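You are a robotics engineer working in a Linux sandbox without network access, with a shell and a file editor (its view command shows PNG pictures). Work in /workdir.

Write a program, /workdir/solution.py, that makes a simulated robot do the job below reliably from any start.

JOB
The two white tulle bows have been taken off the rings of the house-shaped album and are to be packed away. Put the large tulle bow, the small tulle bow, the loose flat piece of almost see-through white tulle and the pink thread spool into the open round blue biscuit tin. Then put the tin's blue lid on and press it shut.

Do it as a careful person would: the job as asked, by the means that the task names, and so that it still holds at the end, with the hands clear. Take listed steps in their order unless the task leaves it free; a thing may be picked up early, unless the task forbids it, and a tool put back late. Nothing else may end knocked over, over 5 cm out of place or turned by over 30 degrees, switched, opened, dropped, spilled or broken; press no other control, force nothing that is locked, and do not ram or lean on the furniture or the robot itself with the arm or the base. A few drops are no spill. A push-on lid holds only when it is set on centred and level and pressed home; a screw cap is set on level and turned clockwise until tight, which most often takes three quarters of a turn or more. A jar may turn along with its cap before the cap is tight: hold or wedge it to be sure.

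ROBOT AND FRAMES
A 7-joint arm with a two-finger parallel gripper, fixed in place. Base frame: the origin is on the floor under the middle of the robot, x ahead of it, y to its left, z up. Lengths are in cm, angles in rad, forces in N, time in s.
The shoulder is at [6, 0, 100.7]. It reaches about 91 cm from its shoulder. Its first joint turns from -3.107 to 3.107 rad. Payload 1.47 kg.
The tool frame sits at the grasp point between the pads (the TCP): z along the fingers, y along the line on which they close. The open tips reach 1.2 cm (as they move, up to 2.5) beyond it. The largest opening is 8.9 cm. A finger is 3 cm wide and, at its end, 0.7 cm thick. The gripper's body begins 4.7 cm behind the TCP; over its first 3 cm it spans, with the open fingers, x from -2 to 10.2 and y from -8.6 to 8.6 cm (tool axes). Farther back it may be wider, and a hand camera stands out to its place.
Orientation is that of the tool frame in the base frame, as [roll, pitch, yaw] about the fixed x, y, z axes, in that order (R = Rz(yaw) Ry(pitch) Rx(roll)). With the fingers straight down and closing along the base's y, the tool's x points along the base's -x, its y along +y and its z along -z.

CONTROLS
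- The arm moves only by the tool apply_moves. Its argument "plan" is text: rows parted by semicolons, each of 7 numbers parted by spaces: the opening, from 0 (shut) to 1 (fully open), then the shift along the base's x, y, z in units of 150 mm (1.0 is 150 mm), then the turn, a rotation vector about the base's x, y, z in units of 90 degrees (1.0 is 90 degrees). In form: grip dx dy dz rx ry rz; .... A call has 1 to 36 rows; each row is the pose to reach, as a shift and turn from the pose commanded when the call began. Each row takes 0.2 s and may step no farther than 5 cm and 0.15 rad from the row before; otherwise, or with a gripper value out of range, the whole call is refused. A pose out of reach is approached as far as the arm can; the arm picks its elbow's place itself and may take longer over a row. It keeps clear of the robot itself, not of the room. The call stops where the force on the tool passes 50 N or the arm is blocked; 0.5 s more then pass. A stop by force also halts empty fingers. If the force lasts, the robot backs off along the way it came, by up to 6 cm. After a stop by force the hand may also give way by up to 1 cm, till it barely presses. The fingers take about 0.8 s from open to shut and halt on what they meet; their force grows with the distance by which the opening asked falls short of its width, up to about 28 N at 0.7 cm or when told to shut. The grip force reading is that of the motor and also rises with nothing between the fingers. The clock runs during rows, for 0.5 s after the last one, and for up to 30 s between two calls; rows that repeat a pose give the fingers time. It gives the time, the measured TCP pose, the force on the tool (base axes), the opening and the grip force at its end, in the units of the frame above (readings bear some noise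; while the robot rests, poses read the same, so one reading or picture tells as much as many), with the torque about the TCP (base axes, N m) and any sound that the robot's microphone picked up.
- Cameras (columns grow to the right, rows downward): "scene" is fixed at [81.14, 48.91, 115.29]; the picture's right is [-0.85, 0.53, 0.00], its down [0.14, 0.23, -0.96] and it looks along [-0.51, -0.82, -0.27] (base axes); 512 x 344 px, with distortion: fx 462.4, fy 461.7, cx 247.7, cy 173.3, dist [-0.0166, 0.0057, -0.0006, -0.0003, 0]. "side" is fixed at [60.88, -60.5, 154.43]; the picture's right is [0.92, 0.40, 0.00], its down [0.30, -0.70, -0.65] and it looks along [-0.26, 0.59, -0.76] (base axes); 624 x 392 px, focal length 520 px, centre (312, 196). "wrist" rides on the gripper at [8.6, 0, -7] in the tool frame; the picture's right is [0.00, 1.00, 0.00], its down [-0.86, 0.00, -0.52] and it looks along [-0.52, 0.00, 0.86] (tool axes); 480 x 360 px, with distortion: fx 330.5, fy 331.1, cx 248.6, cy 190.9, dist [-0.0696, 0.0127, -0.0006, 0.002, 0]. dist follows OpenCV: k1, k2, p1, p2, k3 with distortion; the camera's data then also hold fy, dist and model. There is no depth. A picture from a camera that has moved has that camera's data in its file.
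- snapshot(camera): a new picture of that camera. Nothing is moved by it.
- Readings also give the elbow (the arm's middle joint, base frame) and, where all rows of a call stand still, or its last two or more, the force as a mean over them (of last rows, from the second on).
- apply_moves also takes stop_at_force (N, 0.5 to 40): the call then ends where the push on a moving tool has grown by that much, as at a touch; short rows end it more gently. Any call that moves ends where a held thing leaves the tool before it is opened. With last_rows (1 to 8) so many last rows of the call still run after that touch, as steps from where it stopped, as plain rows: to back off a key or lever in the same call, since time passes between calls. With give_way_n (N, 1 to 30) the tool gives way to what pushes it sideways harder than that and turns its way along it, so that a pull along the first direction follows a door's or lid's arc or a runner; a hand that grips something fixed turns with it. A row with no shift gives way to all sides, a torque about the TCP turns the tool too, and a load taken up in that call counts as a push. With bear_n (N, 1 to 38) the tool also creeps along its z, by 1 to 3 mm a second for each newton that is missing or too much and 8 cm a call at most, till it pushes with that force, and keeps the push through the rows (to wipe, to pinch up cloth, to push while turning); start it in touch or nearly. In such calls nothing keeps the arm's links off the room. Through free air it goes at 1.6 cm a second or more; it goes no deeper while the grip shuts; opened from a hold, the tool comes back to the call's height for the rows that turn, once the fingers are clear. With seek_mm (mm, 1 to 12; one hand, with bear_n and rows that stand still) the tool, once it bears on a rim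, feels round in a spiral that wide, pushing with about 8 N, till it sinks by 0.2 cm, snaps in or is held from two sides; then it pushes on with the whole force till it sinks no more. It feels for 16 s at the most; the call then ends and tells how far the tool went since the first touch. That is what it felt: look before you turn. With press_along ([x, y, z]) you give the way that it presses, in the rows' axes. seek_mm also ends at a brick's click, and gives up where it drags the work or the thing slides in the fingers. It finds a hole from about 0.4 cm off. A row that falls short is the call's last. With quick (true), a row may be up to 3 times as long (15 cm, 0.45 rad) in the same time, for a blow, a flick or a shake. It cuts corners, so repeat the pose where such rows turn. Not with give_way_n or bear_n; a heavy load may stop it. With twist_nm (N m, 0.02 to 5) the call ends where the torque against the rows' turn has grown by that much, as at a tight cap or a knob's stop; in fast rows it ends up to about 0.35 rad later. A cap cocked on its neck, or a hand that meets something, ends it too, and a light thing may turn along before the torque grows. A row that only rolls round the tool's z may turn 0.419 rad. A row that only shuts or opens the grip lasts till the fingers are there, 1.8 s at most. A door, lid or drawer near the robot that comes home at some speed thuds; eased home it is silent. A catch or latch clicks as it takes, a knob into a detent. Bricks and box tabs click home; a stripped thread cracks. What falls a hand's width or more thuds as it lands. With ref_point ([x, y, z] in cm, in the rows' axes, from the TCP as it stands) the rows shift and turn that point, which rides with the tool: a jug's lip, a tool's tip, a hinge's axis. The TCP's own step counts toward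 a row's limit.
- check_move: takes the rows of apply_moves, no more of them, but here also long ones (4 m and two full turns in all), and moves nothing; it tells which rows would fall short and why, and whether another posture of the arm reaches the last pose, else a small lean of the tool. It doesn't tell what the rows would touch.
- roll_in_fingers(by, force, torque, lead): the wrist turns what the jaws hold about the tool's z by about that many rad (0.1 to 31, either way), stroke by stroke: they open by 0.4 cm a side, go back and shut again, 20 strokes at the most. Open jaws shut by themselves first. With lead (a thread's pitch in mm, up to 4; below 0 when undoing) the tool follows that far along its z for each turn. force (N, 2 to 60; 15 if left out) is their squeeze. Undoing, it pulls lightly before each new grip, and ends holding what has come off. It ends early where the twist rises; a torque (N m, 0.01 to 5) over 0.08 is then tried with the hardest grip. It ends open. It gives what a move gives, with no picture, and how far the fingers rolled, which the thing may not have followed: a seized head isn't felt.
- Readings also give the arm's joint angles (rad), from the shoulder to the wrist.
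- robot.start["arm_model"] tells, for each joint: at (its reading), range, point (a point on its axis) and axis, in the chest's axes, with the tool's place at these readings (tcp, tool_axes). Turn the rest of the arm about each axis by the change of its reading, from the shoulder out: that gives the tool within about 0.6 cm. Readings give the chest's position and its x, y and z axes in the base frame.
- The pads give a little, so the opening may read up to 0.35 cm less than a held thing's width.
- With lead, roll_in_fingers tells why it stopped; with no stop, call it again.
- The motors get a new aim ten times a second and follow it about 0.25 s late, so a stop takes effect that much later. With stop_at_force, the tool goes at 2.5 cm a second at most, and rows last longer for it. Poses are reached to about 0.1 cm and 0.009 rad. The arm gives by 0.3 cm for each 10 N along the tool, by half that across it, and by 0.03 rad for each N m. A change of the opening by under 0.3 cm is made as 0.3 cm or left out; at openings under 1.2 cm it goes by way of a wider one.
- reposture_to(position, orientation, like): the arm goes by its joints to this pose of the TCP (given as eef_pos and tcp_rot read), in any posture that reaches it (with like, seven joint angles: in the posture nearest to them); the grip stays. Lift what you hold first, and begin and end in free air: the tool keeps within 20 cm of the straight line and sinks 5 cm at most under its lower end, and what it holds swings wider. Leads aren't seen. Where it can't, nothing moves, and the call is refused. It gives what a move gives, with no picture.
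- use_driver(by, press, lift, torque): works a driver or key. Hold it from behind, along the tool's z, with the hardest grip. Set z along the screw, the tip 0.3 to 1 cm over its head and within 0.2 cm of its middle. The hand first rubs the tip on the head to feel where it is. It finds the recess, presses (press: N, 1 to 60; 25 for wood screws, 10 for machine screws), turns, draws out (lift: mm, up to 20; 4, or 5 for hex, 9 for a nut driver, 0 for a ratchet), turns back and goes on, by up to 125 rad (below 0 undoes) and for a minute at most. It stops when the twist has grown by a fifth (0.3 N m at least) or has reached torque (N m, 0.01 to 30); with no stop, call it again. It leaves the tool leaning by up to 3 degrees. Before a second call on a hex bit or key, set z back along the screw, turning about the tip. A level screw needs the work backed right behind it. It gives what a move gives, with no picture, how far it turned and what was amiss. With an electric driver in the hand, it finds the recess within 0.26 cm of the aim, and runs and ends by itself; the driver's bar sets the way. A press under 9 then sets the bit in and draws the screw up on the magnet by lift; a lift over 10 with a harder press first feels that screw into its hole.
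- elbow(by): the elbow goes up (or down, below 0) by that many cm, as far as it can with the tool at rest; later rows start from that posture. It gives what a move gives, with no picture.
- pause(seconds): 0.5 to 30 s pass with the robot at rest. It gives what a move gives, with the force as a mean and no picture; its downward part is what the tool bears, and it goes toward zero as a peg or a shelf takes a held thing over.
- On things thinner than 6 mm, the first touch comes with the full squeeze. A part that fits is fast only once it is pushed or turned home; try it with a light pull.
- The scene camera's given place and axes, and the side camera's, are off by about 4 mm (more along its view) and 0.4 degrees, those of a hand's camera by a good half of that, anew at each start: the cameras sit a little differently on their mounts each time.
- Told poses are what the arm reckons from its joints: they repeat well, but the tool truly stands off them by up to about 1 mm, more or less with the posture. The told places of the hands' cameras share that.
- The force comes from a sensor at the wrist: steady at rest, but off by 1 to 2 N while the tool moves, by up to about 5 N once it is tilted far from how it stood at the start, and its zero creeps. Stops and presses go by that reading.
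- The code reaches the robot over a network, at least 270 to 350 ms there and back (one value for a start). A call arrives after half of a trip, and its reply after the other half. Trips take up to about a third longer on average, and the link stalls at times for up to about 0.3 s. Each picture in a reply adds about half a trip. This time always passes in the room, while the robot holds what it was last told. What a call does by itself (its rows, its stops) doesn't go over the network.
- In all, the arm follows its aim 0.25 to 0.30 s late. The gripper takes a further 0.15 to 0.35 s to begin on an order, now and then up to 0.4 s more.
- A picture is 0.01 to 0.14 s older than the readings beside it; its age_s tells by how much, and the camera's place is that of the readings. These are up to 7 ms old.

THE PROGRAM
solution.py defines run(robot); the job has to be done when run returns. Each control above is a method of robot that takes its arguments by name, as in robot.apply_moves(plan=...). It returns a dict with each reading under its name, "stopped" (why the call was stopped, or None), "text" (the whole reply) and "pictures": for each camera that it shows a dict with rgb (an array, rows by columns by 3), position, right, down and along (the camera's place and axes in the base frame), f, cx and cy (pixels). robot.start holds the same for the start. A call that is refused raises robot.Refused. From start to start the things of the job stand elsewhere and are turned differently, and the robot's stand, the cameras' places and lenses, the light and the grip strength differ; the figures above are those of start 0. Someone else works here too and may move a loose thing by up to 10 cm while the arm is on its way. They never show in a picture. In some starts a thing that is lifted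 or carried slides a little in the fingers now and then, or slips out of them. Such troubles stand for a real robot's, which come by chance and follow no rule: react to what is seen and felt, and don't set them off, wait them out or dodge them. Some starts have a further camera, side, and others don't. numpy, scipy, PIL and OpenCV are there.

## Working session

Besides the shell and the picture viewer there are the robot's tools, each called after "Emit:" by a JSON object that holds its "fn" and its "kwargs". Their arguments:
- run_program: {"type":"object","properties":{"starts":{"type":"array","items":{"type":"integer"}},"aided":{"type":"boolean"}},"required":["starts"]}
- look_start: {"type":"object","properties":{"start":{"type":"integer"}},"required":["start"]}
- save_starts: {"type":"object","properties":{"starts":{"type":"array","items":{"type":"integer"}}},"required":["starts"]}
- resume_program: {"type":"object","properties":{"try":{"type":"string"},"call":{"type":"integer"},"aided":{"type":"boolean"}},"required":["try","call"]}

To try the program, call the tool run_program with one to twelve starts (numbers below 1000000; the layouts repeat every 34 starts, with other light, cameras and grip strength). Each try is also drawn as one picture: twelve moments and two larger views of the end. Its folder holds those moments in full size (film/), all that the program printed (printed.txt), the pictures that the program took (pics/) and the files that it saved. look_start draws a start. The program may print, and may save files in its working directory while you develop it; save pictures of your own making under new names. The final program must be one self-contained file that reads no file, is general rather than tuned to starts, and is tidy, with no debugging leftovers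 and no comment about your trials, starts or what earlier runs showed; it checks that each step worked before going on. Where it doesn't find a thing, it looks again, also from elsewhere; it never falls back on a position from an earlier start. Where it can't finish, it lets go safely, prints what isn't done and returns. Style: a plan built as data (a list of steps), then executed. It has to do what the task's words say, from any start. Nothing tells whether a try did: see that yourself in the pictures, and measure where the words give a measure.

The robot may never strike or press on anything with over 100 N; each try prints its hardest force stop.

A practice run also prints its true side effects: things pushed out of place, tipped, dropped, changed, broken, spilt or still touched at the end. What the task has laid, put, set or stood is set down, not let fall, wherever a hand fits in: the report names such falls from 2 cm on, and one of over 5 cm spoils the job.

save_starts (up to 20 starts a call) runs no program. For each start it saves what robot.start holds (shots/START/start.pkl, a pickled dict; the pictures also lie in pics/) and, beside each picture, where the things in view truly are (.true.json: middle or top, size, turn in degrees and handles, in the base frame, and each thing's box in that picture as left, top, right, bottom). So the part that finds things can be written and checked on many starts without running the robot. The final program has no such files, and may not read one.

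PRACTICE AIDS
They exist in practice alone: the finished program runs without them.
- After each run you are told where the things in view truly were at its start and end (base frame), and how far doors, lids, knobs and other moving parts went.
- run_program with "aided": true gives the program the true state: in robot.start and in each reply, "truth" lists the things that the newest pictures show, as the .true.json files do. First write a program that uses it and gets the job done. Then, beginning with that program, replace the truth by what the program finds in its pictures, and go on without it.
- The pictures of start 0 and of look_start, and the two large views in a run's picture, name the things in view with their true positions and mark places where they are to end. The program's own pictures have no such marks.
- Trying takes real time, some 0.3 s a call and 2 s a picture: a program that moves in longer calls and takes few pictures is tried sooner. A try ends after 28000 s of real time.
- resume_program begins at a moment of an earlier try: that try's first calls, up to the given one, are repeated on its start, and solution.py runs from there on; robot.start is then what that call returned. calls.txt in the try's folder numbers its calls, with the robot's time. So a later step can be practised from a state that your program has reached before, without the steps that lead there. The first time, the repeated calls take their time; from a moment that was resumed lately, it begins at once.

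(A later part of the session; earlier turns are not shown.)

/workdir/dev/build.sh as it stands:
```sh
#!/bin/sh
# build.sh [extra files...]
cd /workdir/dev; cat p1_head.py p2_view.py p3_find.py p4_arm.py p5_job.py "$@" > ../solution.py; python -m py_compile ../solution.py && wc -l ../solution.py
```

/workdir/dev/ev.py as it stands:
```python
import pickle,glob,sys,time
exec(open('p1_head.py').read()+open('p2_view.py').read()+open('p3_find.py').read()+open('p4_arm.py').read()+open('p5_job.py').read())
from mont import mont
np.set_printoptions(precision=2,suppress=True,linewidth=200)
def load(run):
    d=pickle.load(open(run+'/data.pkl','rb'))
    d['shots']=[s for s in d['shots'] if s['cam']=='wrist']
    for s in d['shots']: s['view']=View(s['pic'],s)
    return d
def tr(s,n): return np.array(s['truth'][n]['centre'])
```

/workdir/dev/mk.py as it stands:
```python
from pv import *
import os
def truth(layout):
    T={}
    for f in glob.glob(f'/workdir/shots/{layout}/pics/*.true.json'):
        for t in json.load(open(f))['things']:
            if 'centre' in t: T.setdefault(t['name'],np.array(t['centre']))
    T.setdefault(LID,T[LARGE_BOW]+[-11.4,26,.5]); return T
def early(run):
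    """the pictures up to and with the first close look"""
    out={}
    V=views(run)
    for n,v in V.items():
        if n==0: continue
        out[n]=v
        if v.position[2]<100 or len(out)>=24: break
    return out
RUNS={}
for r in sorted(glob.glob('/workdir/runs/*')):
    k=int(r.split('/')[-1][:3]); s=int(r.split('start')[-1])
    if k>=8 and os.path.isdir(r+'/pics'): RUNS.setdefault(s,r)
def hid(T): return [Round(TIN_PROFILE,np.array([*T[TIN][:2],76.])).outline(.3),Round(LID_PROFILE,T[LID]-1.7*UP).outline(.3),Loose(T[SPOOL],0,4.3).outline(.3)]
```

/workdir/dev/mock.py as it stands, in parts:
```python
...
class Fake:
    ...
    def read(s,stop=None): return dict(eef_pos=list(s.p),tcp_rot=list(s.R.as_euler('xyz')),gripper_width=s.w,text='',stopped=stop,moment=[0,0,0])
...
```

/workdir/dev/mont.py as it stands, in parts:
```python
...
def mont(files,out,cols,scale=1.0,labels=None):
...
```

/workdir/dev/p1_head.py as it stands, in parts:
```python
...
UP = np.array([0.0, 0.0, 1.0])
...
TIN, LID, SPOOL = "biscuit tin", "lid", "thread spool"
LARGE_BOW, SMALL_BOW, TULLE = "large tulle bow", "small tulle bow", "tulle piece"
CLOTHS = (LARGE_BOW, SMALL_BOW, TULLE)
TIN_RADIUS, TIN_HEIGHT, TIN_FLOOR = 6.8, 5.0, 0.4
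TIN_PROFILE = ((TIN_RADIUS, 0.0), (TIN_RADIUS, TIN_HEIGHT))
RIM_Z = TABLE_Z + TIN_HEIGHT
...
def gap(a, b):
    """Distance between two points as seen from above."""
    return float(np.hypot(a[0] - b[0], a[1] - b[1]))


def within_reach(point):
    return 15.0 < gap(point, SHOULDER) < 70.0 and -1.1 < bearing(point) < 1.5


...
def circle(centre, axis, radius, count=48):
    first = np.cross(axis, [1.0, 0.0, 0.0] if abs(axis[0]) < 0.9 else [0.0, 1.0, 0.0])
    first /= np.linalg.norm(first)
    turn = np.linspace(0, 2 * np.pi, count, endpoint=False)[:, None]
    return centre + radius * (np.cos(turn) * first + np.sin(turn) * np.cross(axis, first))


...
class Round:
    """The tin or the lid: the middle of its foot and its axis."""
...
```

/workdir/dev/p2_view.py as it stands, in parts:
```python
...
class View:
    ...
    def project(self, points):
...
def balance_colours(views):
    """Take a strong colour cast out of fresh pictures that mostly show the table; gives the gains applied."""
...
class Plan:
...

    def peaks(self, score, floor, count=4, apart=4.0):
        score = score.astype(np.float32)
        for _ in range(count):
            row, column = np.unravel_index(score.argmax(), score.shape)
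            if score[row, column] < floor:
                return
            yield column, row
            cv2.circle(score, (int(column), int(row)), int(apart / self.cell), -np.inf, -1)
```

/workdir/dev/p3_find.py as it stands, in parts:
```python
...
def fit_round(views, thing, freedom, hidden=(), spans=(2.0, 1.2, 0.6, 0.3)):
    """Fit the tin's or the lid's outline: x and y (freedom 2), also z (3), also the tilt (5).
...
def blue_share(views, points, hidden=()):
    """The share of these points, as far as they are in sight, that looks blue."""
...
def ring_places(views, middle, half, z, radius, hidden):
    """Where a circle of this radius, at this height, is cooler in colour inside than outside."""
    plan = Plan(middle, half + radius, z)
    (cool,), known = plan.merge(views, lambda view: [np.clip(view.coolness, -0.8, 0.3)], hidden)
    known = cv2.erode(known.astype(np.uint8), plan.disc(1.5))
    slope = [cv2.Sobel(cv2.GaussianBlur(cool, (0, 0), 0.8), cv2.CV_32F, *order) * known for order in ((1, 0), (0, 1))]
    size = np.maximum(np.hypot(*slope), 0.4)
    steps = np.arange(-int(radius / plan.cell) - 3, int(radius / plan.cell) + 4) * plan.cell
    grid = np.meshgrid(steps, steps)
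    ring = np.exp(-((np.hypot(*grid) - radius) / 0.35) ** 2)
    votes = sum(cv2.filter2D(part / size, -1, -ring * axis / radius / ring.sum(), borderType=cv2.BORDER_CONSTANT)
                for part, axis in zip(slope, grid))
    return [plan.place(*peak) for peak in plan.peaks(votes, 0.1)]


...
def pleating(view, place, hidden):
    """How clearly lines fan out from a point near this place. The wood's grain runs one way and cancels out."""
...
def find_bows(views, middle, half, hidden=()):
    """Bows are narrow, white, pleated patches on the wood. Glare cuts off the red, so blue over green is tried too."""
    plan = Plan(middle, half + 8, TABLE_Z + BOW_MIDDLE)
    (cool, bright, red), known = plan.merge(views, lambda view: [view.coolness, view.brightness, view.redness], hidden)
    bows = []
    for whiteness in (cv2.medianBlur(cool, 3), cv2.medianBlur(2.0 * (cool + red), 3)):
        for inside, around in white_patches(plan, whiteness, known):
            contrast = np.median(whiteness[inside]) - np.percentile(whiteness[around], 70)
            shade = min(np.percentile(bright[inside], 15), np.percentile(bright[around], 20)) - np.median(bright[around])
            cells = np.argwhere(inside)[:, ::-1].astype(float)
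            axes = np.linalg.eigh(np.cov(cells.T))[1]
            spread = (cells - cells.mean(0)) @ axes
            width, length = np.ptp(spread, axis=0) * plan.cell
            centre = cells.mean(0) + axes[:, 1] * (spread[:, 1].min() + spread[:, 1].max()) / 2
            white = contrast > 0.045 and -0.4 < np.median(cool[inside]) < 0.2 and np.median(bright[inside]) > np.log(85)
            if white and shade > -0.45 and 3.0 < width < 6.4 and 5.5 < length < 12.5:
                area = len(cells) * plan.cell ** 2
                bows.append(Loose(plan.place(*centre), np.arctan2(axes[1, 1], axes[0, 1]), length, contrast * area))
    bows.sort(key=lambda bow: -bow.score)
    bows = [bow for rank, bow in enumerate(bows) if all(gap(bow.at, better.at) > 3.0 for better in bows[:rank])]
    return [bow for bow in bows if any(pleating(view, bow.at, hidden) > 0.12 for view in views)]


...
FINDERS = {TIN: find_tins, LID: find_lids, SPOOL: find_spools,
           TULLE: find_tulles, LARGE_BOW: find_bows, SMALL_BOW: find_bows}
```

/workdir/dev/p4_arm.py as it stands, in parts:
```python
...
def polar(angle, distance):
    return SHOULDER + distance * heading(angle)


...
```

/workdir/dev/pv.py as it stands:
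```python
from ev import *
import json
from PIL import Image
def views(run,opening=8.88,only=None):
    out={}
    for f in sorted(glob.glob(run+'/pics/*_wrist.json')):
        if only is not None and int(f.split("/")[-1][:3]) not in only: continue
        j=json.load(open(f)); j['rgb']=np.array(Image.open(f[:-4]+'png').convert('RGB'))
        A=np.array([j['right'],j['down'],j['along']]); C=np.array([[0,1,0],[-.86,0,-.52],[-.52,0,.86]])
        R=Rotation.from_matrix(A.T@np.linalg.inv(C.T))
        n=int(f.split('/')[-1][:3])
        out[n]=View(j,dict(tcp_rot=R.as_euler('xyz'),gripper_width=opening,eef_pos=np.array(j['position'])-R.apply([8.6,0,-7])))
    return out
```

```bash
cd /workdir/dev; cat > t25.py <<'E'
from mk import *
ims=[];lab=[]
def sw(s):
    run=RUNS[s]; ns=sorted(int(f.split('/')[-1][:3]) for f in glob.glob(run+'/pics/*_wrist.json'))[1:11]
    V=list(views(run,only=ns).values()); balance_colours(V); return V
def crop(V,at,l):
    v=min(V,key=lambda v:np.linalg.norm(v.project(at)-[248,150]))
    ims.append(cv2.getRectSubPix(np.clip(v.rgb[...,::-1],0,255).astype(np.uint8).copy(),(190,190),tuple(map(float,v.project(at))))); lab.append(l)
for s,name in ((12,SMALL_BOW),(34,LARGE_BOW),(170,LARGE_BOW),(115,LARGE_BOW),(204,TULLE)):
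    T=truth(s%34); H=hid(T); V=sw(s)
    R=[t for t in FINDERS[name](V,polar(.3,25),68,H) if within_reach(t.at)]
    print(s,[(t.at[:2].round().tolist(),round(float(t.score),1),round(float(max(pleating(v,t.at,H) for v in V)),2),min(gap(t.at,T[n]) for n in CLOTHS)<2) for t in R])
    for t in R[:4]:
        if min(gap(t.at,T[n]) for n in CLOTHS)>2: crop(V,t.at,f'{s} {t.at[:2].round()}')
T=truth(104%34); V=sw(104); crop(V,T[TIN],'104 tin')
for place in ring_places(V,polar(.3,25),68,RIM_Z,TIN_RADIUS,()):
    tin,share,good=fit_round(V,Round(TIN_PROFILE,place-TIN_HEIGHT*UP),3)
    wall = max(blue_share([view], circle(tin.at + h * UP, UP, TIN_RADIUS - 0.03)) for view in V for h in (1.0, 2.5, 4.0, TIN_HEIGHT))
    print(place.round(1),tin.at.round(1),round(share,2),good,'wall',round(float(wall),2),'mouth',blue_share(V,circle(tin.at+5*UP,UP,3.5)))
mont(ims,'m.png',8,1.0,lab)
E
python t25.py
```

```text
12 [([51.0, 12.0], 9.9, 0.38, True), ([8.0, 25.0], 7.1, 0.16, False), ([56.0, 28.0], 6.8, 0.27, True)]
34 [([9.0, 25.0], 5.4, 0.15, False), ([67.0, -20.0], 3.3, 0.24, True), ([38.0, 32.0], 2.9, 0.13, False), ([25.0, 37.0], 2.4, 0.18, False), ([52.0, -27.0], 2.1, 0.2, True)]
170 [([67.0, -20.0], 6.5, 0.29, True), ([8.0, 26.0], 5.1, 0.16, False), ([52.0, -27.0], 4.8, 0.3, True), ([38.0, 32.0], 2.6, 0.13, False), ([25.0, 38.0], 1.8, 0.15, False)]
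115 [([8.0, 25.0], 10.4, 0.17, False), ([61.0, 29.0], 4.6, 0.22, True), ([56.0, 13.0], 3.4, 0.16, True)]
204 [([42.0, 35.0], 0.0, 0.21, False), ([35.0, -29.0], 0.0, 0.12, True), ([12.0, 65.0], 0.0, 0.08, False), ([33.0, 10.0], 0.0, 0.24, False), ([38.0, 14.0], 0.0, 0.29, False)]
[38.5 36.7 81. ] [40.1 38.  72.3] 0.53 188 wall 1.0 mouth 0.9283549
[ 9.1 21.1 81. ] [ 9.4 20.6 74. ] 0.2 41 wall 0.0 mouth 0.0
[67.3 20.5 81. ] [69.5 21.4 73.3] 0.31 51 wall 0.0 mouth 0.0
[ 69.1 -22.4  81. ] [ 57.2 -17.9  87.6] 0.3 32 wall 0.0 mouth 0.0
```

View /workdir/dev/m.png

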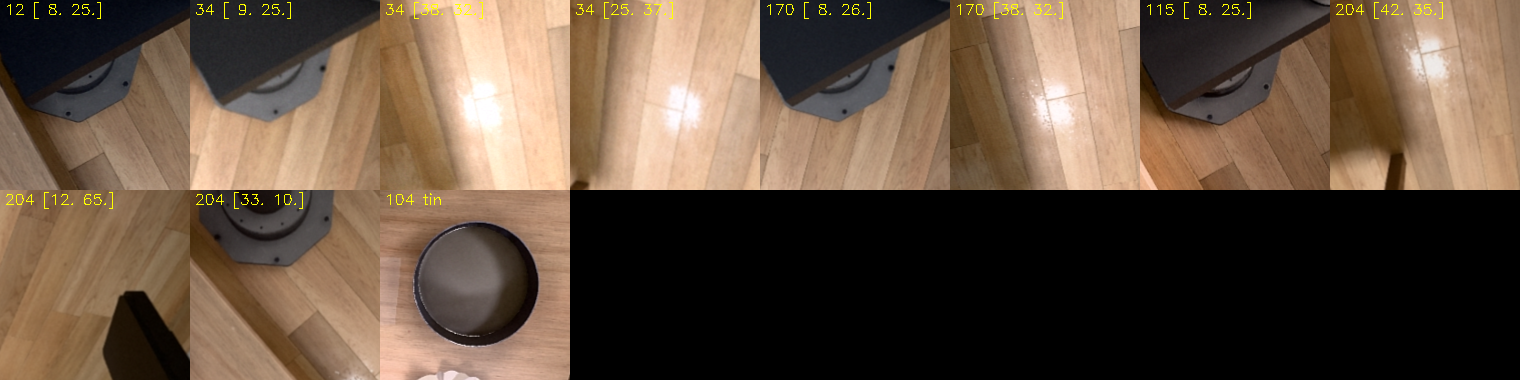

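```bash
cd /workdir/dev; python - <<'E'
def rep(a,b):
    global s
    assert s.count(a)==1,a
    s=s.replace(a,b)
s=open('p3_find.py').read()
rep("    return [bow for bow in bows if any(pleating(view, bow.at, hidden) > 0.12 for view in views)]\n",
"""    for bow in bows:
        bow.score = max(pleating(view, bow.at, hidden) for view in views)
    return sorted((bow for bow in bows if bow.score > 0.12), key=lambda bow: -bow.score)
""")
rep("plan.peaks(votes, 0.1)]","plan.peaks(votes, 0.1, count=10)]")
rep("def peaks","def peaks") if False else None
open('p3_find.py','w').write(s)
s=open('p2_view.py').read()
rep("def peaks(self, score, floor, count=4, apart=4.0):","def peaks(self, score, floor, count, apart=4.0):")
open('p2_view.py','w').write(s)
E
./build.sh; sed -i 's/^    J=\[(s,r,CASTS\[0\],1) for s,r in RUNS.items()\].*/    J=[(s,r,CASTS[0],1) for s,r in RUNS.items()]/' t24.py; time OMP_NUM_THREADS=1 python t24.py; python t25.py | tail -10
```

```text
1121 ../solution.py
55 sets; 18 of 55 real ones corrected
(33, (1, 1, 1), 1, [1.01, 1.0, 1.01], ['small tulle bow rank 2'])
(102, (1, 1, 1), 1, [1.0, 1.0, 1.0], ['large tulle bow missing', 'small tulle bow unconfirmed'])
(204, (1, 1, 1), 1, [1.0, 1.0, 1.0], ['tulle piece rank 1'])
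(115, (1, 1, 1), 1, [1.0, 1.0, 1.0], ['large tulle bow rank 2'])
(125, (1, 1, 1), 1, [1.16, 1.0, 0.97], [])
[38.5 36.7 81. ] [40.1 38.  72.3] 0.53 188 wall 1.0 mouth 0.9283549
[ 9.1 21.1 81. ] [ 9.4 20.6 74. ] 0.2 41 wall 0.0 mouth 0.0
[67.3 20.5 81. ] [69.5 21.4 73.3] 0.31 51 wall 0.0 mouth 0.0
[ 69.1 -22.4  81. ] [ 57.2 -17.9  87.6] 0.3 32 wall 0.0 mouth 0.0
[37.6 14.5 81. ] [37.7 14.1 76. ] 0.99 456 wall 0.99 mouth 0.0
[54.7 51.4 81. ] [58.6 53.7 71.9] 0.25 35 wall 0.0 mouth 0.0
[59.2 51.4 81. ] [72.8 66.8 57.8] 0.52 63 wall 0.0 mouth 0.0
[70.  -7.1 81. ] [70.3 -7.  78.1] 0.13 15 wall 0.0 mouth 0.0
[71.5 20.8 81. ] [71.7 20.3 76.2] 0.36 51 wall 0.0 mouth 0.0
[12.4 -6.8 81. ] [12.2 -6.6 78.3] 0.44 48 wall 0.0 mouth 0.0
real	2m27.487s
user	4m43.055s
sys	0m3.998s
```

```bash
cd /workdir/dev; python mock.py | tail -2; ./build.sh; md5sum ../solution.py; cp ../solution.py sol_v4.py
```

```text
[50, 12, 89.0] False large tulle bow 11
False
1121 ../solution.py
54bb5bee471a385d68eb95bc83f554a3  ../solution.py
```

Emit:
{"fn": "run_program", "kwargs": {"starts": [125,129,130,131,132,133,134,135], "aided": false}}

```text
start 125: the program ran to its end; ended at 244 s after 136 calls; force stops 0; side effects: none; picture: runs/023_start125/film.png
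truly, at the start (base frame, cm): tulle piece middle [40.4, 4.7, 76.3], its own corners [[35.8, 10.1, 76.0], [36.6, -0.6, 76.0], [44.8, -0.6, 76.0], [44.0, 10.1, 76.0]], 100% lying open; biscuit tin middle [31.9, 22.2, 78.5], turned 5.0 degrees; thread spool middle [43.0, 22.8, 78.1], turned -43.0 degrees; large tulle bow middle [51.4, 17.0, 77.2], its own corners [[53.1, 11.4, 77.7], [49.1, 17.9, 76.4], [54.1, 20.5, 77.3], [52.6, 22.7, 78.1]], 49% lying open; small tulle bow middle [56.0, 33.8, 76.7], its own corners [[57.9, 35.8, 79.1], [58.2, 33.7, 78.8], [57.6, 31.4, 78.4], [57.3, 37.0, 78.7]], 35% lying open; album cover middle [57.9, -17.0, 86.0], turned to 24.8 degrees (shut 0.0, open 255.0); card tag middle [61.6, -12.6, 82.5], turned -100.0 degrees; striped album page middle [61.0, -17.0, 84.7], turned to 9.2 degrees (shut 0.0, open 255.0); flowered album page middle [61.5, -17.5, 85.0], turned to 9.6 degrees (shut 0.0, open 255.0); dotted album page middle [63.3, -17.7, 85.0], turned to 2.8 degrees (shut 0.0, open 255.0); mini album middle [63.1, -17.8, 86.6], turned -90.0 degrees; card tag middle [71.2, 15.5, 76.1], turned -87.0 degrees; card tag middle [70.8, 23.0, 76.1], turned -92.0 degrees; glue bottle middle [81.7, 7.7, 85.5], turned -77.0 degrees
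truly, at the end (base frame, cm): tulle piece middle [32.5, 23.4, 77.5], its own corners [[34.2, 28.1, 76.7], [28.0, 25.0, 76.4], [31.7, 17.6, 76.9], [37.2, 22.4, 79.9]], 74% lying open; biscuit tin middle [31.9, 22.2, 78.5], turned 6.0 degrees; thread spool middle [29.7, 24.6, 78.6], turned -65.0 degrees; large tulle bow middle [32.8, 19.5, 77.1], its own corners [[27.5, 19.7, 78.4], [32.7, 21.8, 77.1], [36.2, 18.0, 79.0], [36.5, 19.1, 80.7]], 44% lying open; small tulle bow middle [34.6, 26.0, 77.3], its own corners [[37.7, 24.2, 78.7], [34.6, 23.0, 77.2], [33.4, 23.1, 77.0], [36.4, 24.4, 80.0]], 31% lying open; lid middle [31.9, 22.3, 81.2], turned -102.0 degrees
truly, parts that move: album cover turns from 0 (shut) to 255 (open) degrees: 24.8 at the start, 24.8 to 24.8 on the way, 24.8 at the end; striped album page turns from 0 (shut) to 255 (open) degrees: 9.2 at the start, 9.2 to 9.2 on the way, 9.2 at the end; flowered album page turns from 0 (shut) to 255 (open) degrees: 9.6 at the start, 9.6 to 9.6 on the way, 9.6 at the end; dotted album page turns from 0 (shut) to 255 (open) degrees: 2.8 at the start, 2.8 to 2.8 on the way, 2.8 at the end; small tulle bow knot turns from 0 (shut) to 188 (open) degrees: 0 at the start, 0 to 0 on the way, 0 at the end; large tulle bow knot turns from 0 (shut) to 188 (open) degrees: 0 at the start, 0 to 0 on the way, 0 at the end; desk lamp head turns from 0 (shut) to 50 (open) degrees: 0 at the start, 0 to 0 on the way, 0 at the end
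Done: both bows, the tulle and the spool are in the tin, and its lid is pressed shut.

start 129: the program ran to its end; ended at 256 s after 140 calls; force stops 0; side effects: none; picture: runs/023_start129/film.png
truly, at the start (base frame, cm): tulle piece middle [40.4, -0.3, 76.3], its own corners [[35.8, 5.1, 76.0], [36.6, -5.6, 76.0], [44.8, -5.6, 76.0], [44.0, 5.1, 76.0]], 100% lying open; biscuit tin middle [41.3, 13.5, 78.5], turned -172.0 degrees; thread spool middle [20.5, 26.4, 78.1], turned -42.0 degrees; large tulle bow middle [51.3, 12.0, 77.2], its own corners [[53.1, 6.4, 77.7], [49.1, 12.9, 76.4], [54.1, 15.5, 77.3], [52.6, 17.7, 78.1]], 51% lying open; small tulle bow middle [56.0, 28.8, 76.7], its own corners [[57.9, 30.8, 79.1], [58.2, 28.7, 78.8], [57.6, 26.4, 78.4], [57.3, 32.0, 78.7]], 35% lying open; lid middle [40.0, 38.0, 77.7], turned -90.0 degrees; card tag middle [70.8, 18.0, 76.1], turned -92.0 degrees; card tag middle [71.3, 25.6, 76.1], turned -86.0 degrees; desk lamp head middle [82.8, 20.7, 114.1], turned to 0.0 degrees (shut 0.0, open 50.0); card tag middle [71.2, 10.5, 76.1], turned -87.0 degrees; window frame middle [50.4, 55.5, 76.1], turned -93.0 degrees
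truly, at the end (base frame, cm): tulle piece middle [41.0, 14.1, 78.0], its own corners [[42.5, 19.8, 78.0], [36.0, 15.6, 80.2], [41.1, 9.3, 81.0], [46.2, 12.8, 78.7]], 76% lying open; biscuit tin middle [41.3, 13.5, 78.5], turned -172.0 degrees; thread spool middle [40.3, 16.7, 78.6], turned -83.0 degrees; large tulle bow middle [43.9, 11.2, 77.2], its own corners [[43.4, 8.1, 81.0], [43.9, 13.5, 76.4], [47.0, 12.5, 78.7], [47.2, 14.0, 79.7]], 42% lying open; small tulle bow middle [36.5, 12.7, 77.7], its own corners [[38.9, 11.3, 77.6], [39.0, 13.0, 77.6], [39.0, 11.8, 77.9], [38.9, 15.4, 76.6]], 27% lying open; lid middle [41.3, 13.5, 81.2], turned -118.0 degrees; large tulle bow knot middle [60.3, -18.0, 95.4], turned to 0.0 degrees (shut 0.0, open 188.0); card tag middle [70.8, 18.0, 76.1], turned -92.0 degrees; card tag middle [71.2, 10.5, 76.1], turned -87.0 degrees; card tag middle [71.3, 25.6, 76.1], turned -86.0 degrees; card tag middle [61.6, -17.6, 82.5], turned -100.0 degrees; album cover middle [57.9, -22.0, 86.0], turned to 24.8 degrees (shut 0.0, open 255.0); desk lamp head middle [82.8, 20.7, 114.1], turned to 0.0 degrees (shut 0.0, open 50.0); striped album page middle [61.0, -22.0, 84.7], turned to 9.2 degrees (shut 0.0, open 255.0); flowered album page middle [61.5, -22.5, 85.0], turned to 9.6 degrees (shut 0.0, open 255.0)
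truly, parts that move: desk lamp head turns from 0 (shut) to 50 (open) degrees: 0 at the start, 0 to 0 on the way, 0 at the end; large tulle bow knot turns from 0 (shut) to 188 (open) degrees: 0 at the start, 0 to 0 on the way, 0 at the end; album cover turns from 0 (shut) to 255 (open) degrees: 24.8 at the start, 24.8 to 24.8 on the way, 24.8 at the end; striped album page turns from 0 (shut) to 255 (open) degrees: 9.2 at the start, 9.2 to 9.2 on the way, 9.2 at the end; flowered album page turns from 0 (shut) to 255 (open) degrees: 9.6 at the start, 9.6 to 9.6 on the way, 9.6 at the end; dotted album page turns from 0 (shut) to 255 (open) degrees: 2.8 at the start, 2.8 to 2.8 on the way, 2.8 at the end
Done: both bows, the tulle and the spool are in the tin, and its lid is pressed shut.

start 130: the program ran to its end; ended at 254 s after 135 calls; force stops 0; side effects: none; picture: runs/023_start130/film.png
truly, at the start (base frame, cm): tulle piece middle [40.4, 4.7, 76.3], its own corners [[35.8, 10.1, 76.0], [36.6, -0.6, 76.0], [44.8, -0.6, 76.0], [44.0, 10.1, 76.0]], 100% lying open; biscuit tin middle [41.6, 22.8, 78.5], turned -172.0 degrees; thread spool middle [31.5, 11.4, 78.1], turned 126.0 degrees; large tulle bow middle [51.4, 17.0, 77.2], its own corners [[53.1, 11.4, 77.7], [49.1, 17.9, 76.4], [54.1, 20.5, 77.3], [52.6, 22.7, 78.1]], 49% lying open; small tulle bow middle [56.0, 33.8, 76.7], its own corners [[57.9, 35.8, 79.1], [58.2, 33.7, 78.8], [57.6, 31.4, 78.4], [57.3, 37.0, 78.7]], 35% lying open; large tulle bow knot middle [60.3, -13.0, 95.4], turned to 0.0 degrees (shut 0.0, open 188.0); lid middle [40.0, 43.0, 77.7], turned -90.0 degrees
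truly, at the end (base frame, cm): tulle piece middle [41.8, 24.0, 78.1], its own corners [[44.6, 28.5, 76.4], [36.6, 25.2, 78.5], [40.4, 18.3, 79.4], [46.1, 22.5, 80.3]], 80% lying open; biscuit tin middle [41.6, 22.9, 78.5], turned -172.0 degrees; thread spool middle [39.7, 25.7, 78.6], turned 133.0 degrees; large tulle bow middle [44.3, 21.5, 77.9], its own corners [[42.6, 17.5, 81.1], [43.7, 23.4, 76.7], [46.7, 24.0, 77.2], [46.4, 26.0, 80.4]], 39% lying open; small tulle bow middle [38.0, 21.8, 77.8], its own corners [[39.9, 19.4, 77.4], [39.0, 20.2, 79.8], [37.4, 19.0, 78.0], [41.2, 20.6, 77.6]], 24% lying open; lid middle [41.6, 22.9, 81.3], turned -110.0 degrees; card tag middle [70.8, 23.0, 76.1], turned -92.0 degrees; card tag middle [71.2, 15.5, 76.1], turned -87.0 degrees; card tag middle [71.3, 30.6, 76.1], turned -86.0 degrees; desk lamp head middle [82.8, 25.7, 114.1], turned to 0.0 degrees (shut 0.0, open 50.0)
truly, parts that move: large tulle bow knot turns from 0 (shut) to 188 (open) degrees: 0 at the start, 0 to 0 on the way, 0 at the end; album cover turns from 0 (shut) to 255 (open) degrees: 24.8 at the start, 24.8 to 24.8 on the way, 24.8 at the end; striped album page turns from 0 (shut) to 255 (open) degrees: 9.2 at the start, 9.2 to 9.2 on the way, 9.2 at the end; flowered album page turns from 0 (shut) to 255 (open) degrees: 9.6 at the start, 9.6 to 9.6 on the way, 9.6 at the end; dotted album page turns from 0 (shut) to 255 (open) degrees: 2.8 at the start, 2.8 to 2.8 on the way, 2.8 at the end; small tulle bow knot turns from 0 (shut) to 188 (open) degrees: 0 at the start, 0 to 0 on the way, 0 at the end; desk lamp head turns from 0 (shut) to 50 (open) degrees: 0 at the start, 0 to 0 on the way, 0 at the end; punch lever turns from 0 (shut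) to 32 (open) degrees: -0 at the start, -0 to -0 on the way, -0 at the end
Done: both bows, the tulle and the spool are in the tin, and its lid is pressed shut.

start 131: the program ran to its end; ended at 247 s after 135 calls; force stops 0; side effects: none; picture: runs/023_start131/film.png
truly, at the start (base frame, cm): tulle piece middle [45.4, -5.3, 76.3], its own corners [[40.8, 0.1, 76.0], [41.6, -10.6, 76.0], [49.8, -10.6, 76.0], [49.0, 0.1, 76.0]], 100% lying open; biscuit tin middle [30.5, 9.3, 78.5], turned -95.0 degrees; thread spool middle [29.7, 35.3, 78.1], turned -149.0 degrees; large tulle bow middle [56.4, 7.0, 77.2], its own corners [[58.1, 1.4, 77.7], [54.1, 7.9, 76.4], [59.1, 10.5, 77.3], [57.6, 12.7, 78.1]], 49% lying open; small tulle bow middle [61.0, 23.8, 76.7], its own corners [[62.9, 25.7, 79.1], [63.2, 23.7, 78.8], [62.6, 21.4, 78.4], [62.3, 27.0, 78.7]], 35% lying open; lid middle [45.0, 33.0, 77.7], turned -90.0 degrees
truly, at the end (base frame, cm): tulle piece middle [30.0, 9.7, 77.8], its own corners [[31.6, 15.6, 77.7], [24.9, 11.2, 79.7], [28.1, 3.6, 79.8], [35.5, 9.9, 79.4]], 90% lying open; biscuit tin middle [30.5, 9.3, 78.5], turned -95.0 degrees; thread spool middle [29.4, 12.3, 78.6], turned 177.0 degrees; large tulle bow middle [30.3, 5.7, 77.3], its own corners [[26.6, 5.5, 80.7], [30.9, 7.7, 76.9], [32.9, 4.6, 79.9], [34.1, 7.3, 79.7]], 42% lying open; small tulle bow middle [27.4, 8.2, 77.4], its own corners [[30.5, 5.7, 77.2], [29.9, 6.1, 78.1], [28.7, 5.8, 78.7], [25.4, 7.4, 76.4]], 23% lying open; lid middle [30.5, 9.3, 81.3], turned -110.0 degrees
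truly, parts that move: album cover turns from 0 (shut) to 255 (open) degrees: 24.8 at the start, 24.8 to 24.8 on the way, 24.8 at the end; striped album page turns from 0 (shut) to 255 (open) degrees: 9.2 at the start, 9.2 to 9.2 on the way, 9.2 at the end; flowered album page turns from 0 (shut) to 255 (open) degrees: 9.6 at the start, 9.6 to 9.6 on the way, 9.6 at the end; dotted album page turns from 0 (shut) to 255 (open) degrees: 2.8 at the start, 2.8 to 2.8 on the way, 2.8 at the end; desk lamp head turns from 0 (shut) to 50 (open) degrees: 0 at the start, 0 to 0 on the way, 0 at the end
Done: both bows, the tulle and the spool are in the tin, and its lid is pressed shut.

start 132: the program ran to its end; ended at 370 s after 205 calls; force stops 0; side effects: none; picture: runs/023_start132/film.png
truly, at the start (base frame, cm): tulle piece middle [45.4, 4.7, 76.3], its own corners [[40.8, 10.1, 76.0], [41.6, -0.6, 76.0], [49.8, -0.6, 76.0], [49.0, 10.1, 76.0]], 100% lying open; biscuit tin middle [41.1, 19.8, 78.5], turned -66.0 degrees; thread spool middle [28.6, 37.5, 78.1], turned 12.0 degrees; large tulle bow middle [56.4, 17.0, 77.2], its own corners [[58.1, 11.4, 77.7], [54.1, 17.9, 76.4], [59.1, 20.5, 77.3], [57.6, 22.7, 78.1]], 49% lying open; small tulle bow middle [61.0, 33.8, 76.7], its own corners [[62.9, 35.7, 79.1], [63.2, 33.7, 78.8], [62.6, 31.4, 78.4], [62.3, 37.0, 78.7]], 35% lying open; lid middle [45.0, 43.0, 77.7], turned -90.0 degrees
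truly, at the end (base frame, cm): tulle piece middle [40.4, 20.1, 77.4], its own corners [[41.0, 26.3, 77.8], [35.4, 21.2, 76.4], [38.7, 14.2, 78.4], [45.5, 19.8, 79.3]], 82% lying open; biscuit tin middle [41.2, 19.8, 78.5], turned -66.0 degrees; thread spool middle [39.4, 22.8, 78.6], turned -16.0 degrees; large tulle bow middle [44.1, 18.4, 77.3], its own corners [[39.4, 15.7, 78.2], [45.8, 20.1, 77.0], [47.2, 18.6, 79.5], [47.0, 19.5, 81.1]], 41% lying open; small tulle bow middle [43.1, 23.7, 77.2], its own corners [[43.2, 20.9, 77.5], [42.5, 21.2, 76.9], [43.6, 21.0, 76.6], [44.6, 22.3, 79.9]], 26% lying open; lid middle [41.2, 19.8, 81.3], turned -112.0 degrees; card tag middle [75.8, 23.0, 76.1], turned -92.0 degrees; card tag middle [76.2, 15.5, 76.1], turned -87.0 degrees; card tag middle [76.3, 30.6, 76.1], turned -86.0 degrees
truly, parts that move: album cover turns from 0 (shut) to 255 (open) degrees: 24.8 at the start, 24.8 to 24.8 on the way, 24.8 at the end; striped album page turns from 0 (shut) to 255 (open) degrees: 9.2 at the start, 9.2 to 9.2 on the way, 9.2 at the end; flowered album page turns from 0 (shut) to 255 (open) degrees: 9.6 at the start, 9.6 to 9.6 on the way, 9.6 at the end; dotted album page turns from 0 (shut) to 255 (open) degrees: 2.8 at the start, 2.8 to 2.8 on the way, 2.8 at the end; large tulle bow knot turns from 0 (shut) to 188 (open) degrees: 0 at the start, 0 to 0 on the way, 0 at the end; small tulle bow knot turns from 0 (shut) to 188 (open) degrees: 0 at the start, 0 to 0 on the way, 0 at the end
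Setback (put the lid on): the lid doesn't sit square in the fingers
Setback (put the lid on): stopped in row 1: the held thing left the tool; the commanded pose is now the measured one
Setback (put the lid on): the lid doesn't sit square in the fingers
Done: both bows, the tulle and the spool are in the tin, and its lid is pressed shut.

start 133: the program ran to its end; ended at 249 s after 135 calls; force stops 0; side effects: none; picture: runs/023_start133/film.png
truly, at the start (base frame, cm): tulle piece middle [40.4, -5.3, 76.3], its own corners [[35.8, 0.1, 76.0], [36.6, -10.6, 76.0], [44.8, -10.6, 76.0], [44.0, 0.1, 76.0]], 100% lying open; biscuit tin middle [35.3, 15.7, 78.5], turned -83.0 degrees; thread spool middle [27.7, 2.1, 78.1], turned 104.0 degrees; large tulle bow middle [51.4, 7.0, 77.2], its own corners [[53.1, 1.4, 77.7], [49.1, 7.9, 76.4], [54.1, 10.5, 77.3], [52.6, 12.7, 78.1]], 49% lying open; small tulle bow middle [56.0, 23.8, 76.7], its own corners [[57.9, 25.8, 79.1], [58.2, 23.7, 78.8], [57.6, 21.4, 78.4], [57.3, 27.0, 78.7]], 35% lying open; lid middle [40.0, 33.0, 77.7], turned -90.0 degrees; window frame middle [50.4, 50.5, 76.1], turned -93.0 degrees; card tag middle [71.3, 20.6, 76.1], turned -86.0 degrees; card tag middle [70.8, 13.0, 76.1], turned -92.0 degrees; desk lamp head middle [82.8, 15.7, 114.1], turned to 0.0 degrees (shut 0.0, open 50.0); window backing middle [61.2, 50.5, 76.1], turned -88.0 degrees
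truly, at the end (base frame, cm): tulle piece middle [35.8, 17.1, 78.0], its own corners [[35.9, 22.0, 79.3], [31.0, 17.0, 80.0], [36.4, 11.8, 80.6], [41.4, 17.8, 78.6]], 77% lying open; biscuit tin middle [35.3, 15.7, 78.5], turned -83.0 degrees; thread spool middle [34.0, 18.7, 78.6], turned 125.0 degrees; large tulle bow middle [37.0, 12.5, 77.2], its own corners [[32.9, 11.8, 80.1], [37.9, 14.4, 76.4], [40.3, 12.7, 79.3], [40.1, 13.6, 80.8]], 39% lying open; small tulle bow middle [33.0, 15.3, 77.0], its own corners [[35.2, 15.0, 78.3], [32.7, 14.2, 79.3], [32.4, 12.8, 78.2], [36.4, 14.7, 76.8]], 27% lying open; lid middle [35.3, 15.7, 81.3], turned -107.0 degrees; card tag middle [70.8, 13.0, 76.1], turned -92.0 degrees; card tag middle [71.3, 20.6, 76.1], turned -86.0 degrees
truly, parts that move: desk lamp head turns from 0 (shut) to 50 (open) degrees: 0 at the start, 0 to 0 on the way, 0 at the end; album cover turns from 0 (shut) to 255 (open) degrees: 24.8 at the start, 24.8 to 24.8 on the way, 24.8 at the end; striped album page turns from 0 (shut) to 255 (open) degrees: 9.2 at the start, 9.2 to 9.2 on the way, 9.2 at the end; flowered album page turns from 0 (shut) to 255 (open) degrees: 9.6 at the start, 9.6 to 9.6 on the way, 9.6 at the end; dotted album page turns from 0 (shut) to 255 (open) degrees: 2.8 at the start, 2.8 to 2.8 on the way, 2.8 at the end; small tulle bow knot turns from 0 (shut) to 188 (open) degrees: 0 at the start, 0 to 0 on the way, 0 at the end; large tulle bow knot turns from 0 (shut) to 188 (open) degrees: 0 at the start, 0 to 0 on the way, 0 at the end
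Done: both bows, the tulle and the spool are in the tin, and its lid is pressed shut.

start 134: the program ran to its end; ended at 275 s after 154 calls; force stops 0; side effects: none; picture: runs/023_start134/film.png
truly, at the start (base frame, cm): tulle piece middle [45.4, -5.3, 76.3], its own corners [[40.8, 0.1, 76.0], [41.6, -10.6, 76.0], [49.8, -10.6, 76.0], [49.0, 0.1, 76.0]], 100% lying open; biscuit tin middle [44.1, 10.6, 78.5], turned 79.0 degrees; thread spool middle [26.8, 23.7, 78.1], turned 63.0 degrees; large tulle bow middle [56.3, 7.0, 77.2], its own corners [[58.1, 1.4, 77.7], [54.1, 7.9, 76.4], [59.1, 10.5, 77.3], [57.6, 12.7, 78.1]], 51% lying open; small tulle bow middle [61.0, 23.8, 76.7], its own corners [[62.9, 25.7, 79.1], [63.2, 23.7, 78.8], [62.6, 21.4, 78.4], [62.3, 27.0, 78.7]], 35% lying open; lid middle [45.0, 33.0, 77.7], turned -90.0 degrees
truly, at the end (base frame, cm): tulle piece middle [44.7, 10.6, 78.3], its own corners [[44.4, 17.0, 77.6], [38.9, 9.0, 78.5], [45.4, 4.5, 79.9], [49.6, 12.0, 80.6]], 89% lying open; biscuit tin middle [44.2, 10.7, 78.5], turned 79.0 degrees; thread spool middle [43.1, 15.2, 78.7], turned 32.0 degrees; large tulle bow middle [44.2, 7.9, 76.9], its own corners [[40.2, 6.2, 79.7], [45.4, 9.9, 76.4], [47.9, 6.7, 77.7], [48.8, 7.2, 79.2]], 48% lying open; small tulle bow middle [42.6, 13.5, 76.8], its own corners [[44.4, 10.7, 76.9], [43.5, 10.9, 77.1], [40.5, 11.0, 76.5], [46.1, 11.6, 77.5]], 37% lying open; lid middle [44.2, 10.7, 81.3], turned -116.0 degrees; large tulle bow knot middle [65.3, -23.0, 95.4], turned to 0.0 degrees (shut 0.0, open 188.0); card tag middle [75.8, 13.0, 76.1], turned -92.0 degrees; card tag middle [76.2, 5.5, 76.1], turned -87.0 degrees; card tag middle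 [76.3, 20.6, 76.1], turned -86.0 degrees; card tag middle [66.6, -22.6, 82.5], turned -100.0 degrees; album cover middle [62.9, -27.0, 86.0], turned to 24.8 degrees (shut 0.0, open 255.0)
truly, parts that move: large tulle bow knot turns from 0 (shut) to 188 (open) degrees: 0 at the start, 0 to 0 on the way, 0 at the end; album cover turns from 0 (shut) to 255 (open) degrees: 24.8 at the start, 24.8 to 24.8 on the way, 24.8 at the end; striped album page turns from 0 (shut) to 255 (open) degrees: 9.2 at the start, 9.2 to 9.2 on the way, 9.2 at the end; flowered album page turns from 0 (shut) to 255 (open) degrees: 9.6 at the start, 9.6 to 9.6 on the way, 9.6 at the end; dotted album page turns from 0 (shut) to 255 (open) degrees: 2.8 at the start, 2.8 to 2.8 on the way, 2.8 at the end; desk lamp arm turns from 0 (shut) to 55 (open) degrees: -0 at the start, -0 to -0 on the way, -0 at the end
Setback (put the lid on): stopped in row 5: the held thing left the tool; the commanded pose is now the measured one
Done: both bows, the tulle and the spool are in the tin, and its lid is pressed shut.

start 135: the program ran to its end; ended at 251 s after 136 calls; force stops 0; side effects: none; picture: runs/023_start135/film.png
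truly, at the start (base frame, cm): tulle piece middle [40.4, -5.3, 76.3], its own corners [[35.8, 0.1, 76.0], [36.6, -10.6, 76.0], [44.8, -10.6, 76.0], [44.0, 0.1, 76.0]], 100% lying open; biscuit tin middle [38.8, 8.2, 78.5], turned 91.0 degrees; thread spool middle [26.5, 3.1, 78.1], turned 30.0 degrees; large tulle bow middle [51.4, 7.0, 77.2], its own corners [[53.1, 1.4, 77.7], [49.1, 7.9, 76.4], [54.1, 10.5, 77.3], [52.6, 12.7, 78.1]], 49% lying open; small tulle bow middle [56.0, 23.8, 76.7], its own corners [[57.9, 25.8, 79.1], [58.2, 23.7, 78.8], [57.6, 21.4, 78.4], [57.3, 27.0, 78.7]], 35% lying open; card tag middle [61.6, -22.6, 82.5], turned -100.0 degrees; card tag middle [71.2, 5.5, 76.1], turned -87.0 degrees; album cover middle [57.9, -27.0, 86.0], turned to 24.8 degrees (shut 0.0, open 255.0); small tulle bow knot middle [58.8, -31.6, 95.4], turned to 0.0 degrees (shut 0.0, open 188.0); desk lamp head middle [82.8, 15.7, 114.1], turned to 0.0 degrees (shut 0.0, open 50.0); card tag middle [70.8, 13.0, 76.1], turned -92.0 degrees; striped album page middle [61.0, -27.0, 84.7], turned to 9.2 degrees (shut 0.0, open 255.0); flowered album page middle [61.5, -27.5, 85.0], turned to 9.6 degrees (shut 0.0, open 255.0); glue bottle middle [81.7, -2.3, 85.5], turned -77.0 degrees; dotted album page middle [63.3, -27.7, 85.0], turned to 2.8 degrees (shut 0.0, open 255.0); desk caddy middle [83.2, 2.4, 86.5], turned -77.0 degrees
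truly, at the end (base frame, cm): tulle piece middle [40.0, 8.5, 78.1], its own corners [[40.1, 14.4, 77.4], [35.0, 9.3, 76.7], [38.2, 2.6, 79.9], [44.6, 9.2, 81.0]], 78% lying open; biscuit tin middle [38.8, 8.2, 78.5], turned 91.0 degrees; thread spool middle [37.9, 11.6, 78.6], turned 55.0 degrees; large tulle bow middle [37.4, 5.6, 77.2], its own corners [[33.5, 6.2, 80.0], [40.0, 6.4, 76.4], [37.1, 2.3, 79.2], [40.0, 3.6, 80.5]], 47% lying open; small tulle bow middle [42.9, 9.6, 77.7], its own corners [[44.4, 6.8, 78.7], [42.3, 7.2, 78.5], [41.4, 7.1, 77.2], [44.1, 7.6, 80.3]], 28% lying open; lid middle [38.8, 8.2, 81.3], turned -121.0 degrees; card tag middle [70.8, 13.0, 76.1], turned -92.0 degrees; card tag middle [71.2, 5.5, 76.1], turned -87.0 degrees; card tag middle [61.6, -22.6, 82.5], turned -100.0 degrees; album cover middle [57.9, -27.0, 86.0], turned to 24.8 degrees (shut 0.0, open 255.0); card tag middle [71.3, 20.6, 76.1], turned -86.0 degrees
truly, parts that move: album cover turns from 0 (shut) to 255 (open) degrees: 24.8 at the start, 24.8 to 24.8 on the way, 24.8 at the end; small tulle bow knot turns from 0 (shut) to 188 (open) degrees: 0 at the start, 0 to 0 on the way, 0 at the end; desk lamp head turns from 0 (shut) to 50 (open) degrees: 0 at the start, 0 to 0 on the way, 0 at the end; striped album page turns from 0 (shut) to 255 (open) degrees: 9.2 at the start, 9.2 to 9.2 on the way, 9.2 at the end; flowered album page turns from 0 (shut) to 255 (open) degrees: 9.6 at the start, 9.6 to 9.6 on the way, 9.6 at the end; dotted album page turns from 0 (shut) to 255 (open) degrees: 2.8 at the start, 2.8 to 2.8 on the way, 2.8 at the end; striped photo flap turns from 0 (shut) to 165 (open) degrees: 0 at the start, 0 to 0 on the way, 0 at the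 end; large tulle bow knot turns from 0 (shut) to 188 (open) degrees: 0 at the start, 0 to 0 on the way, 0 at the end
Done: both bows, the tulle and the spool are in the tin, and its lid is pressed shut.
```

```bash
cd /workdir; md5sum solution.py dev/sol_v4.py; wc -l solution.py; ls runs | tail -20
```

```text
54bb5bee471a385d68eb95bc83f554a3  solution.py
54bb5bee471a385d68eb95bc83f554a3  dev/sol_v4.py
1121 solution.py
017_start119
017_start120
017_start121
017_start122
017_start123
017_start124
018_start102
018_start119
018_start125
018_start126
018_start127
018_start128
023_start125
023_start129
023_start130
023_start131
023_start132
023_start133
023_start134
023_start135
```

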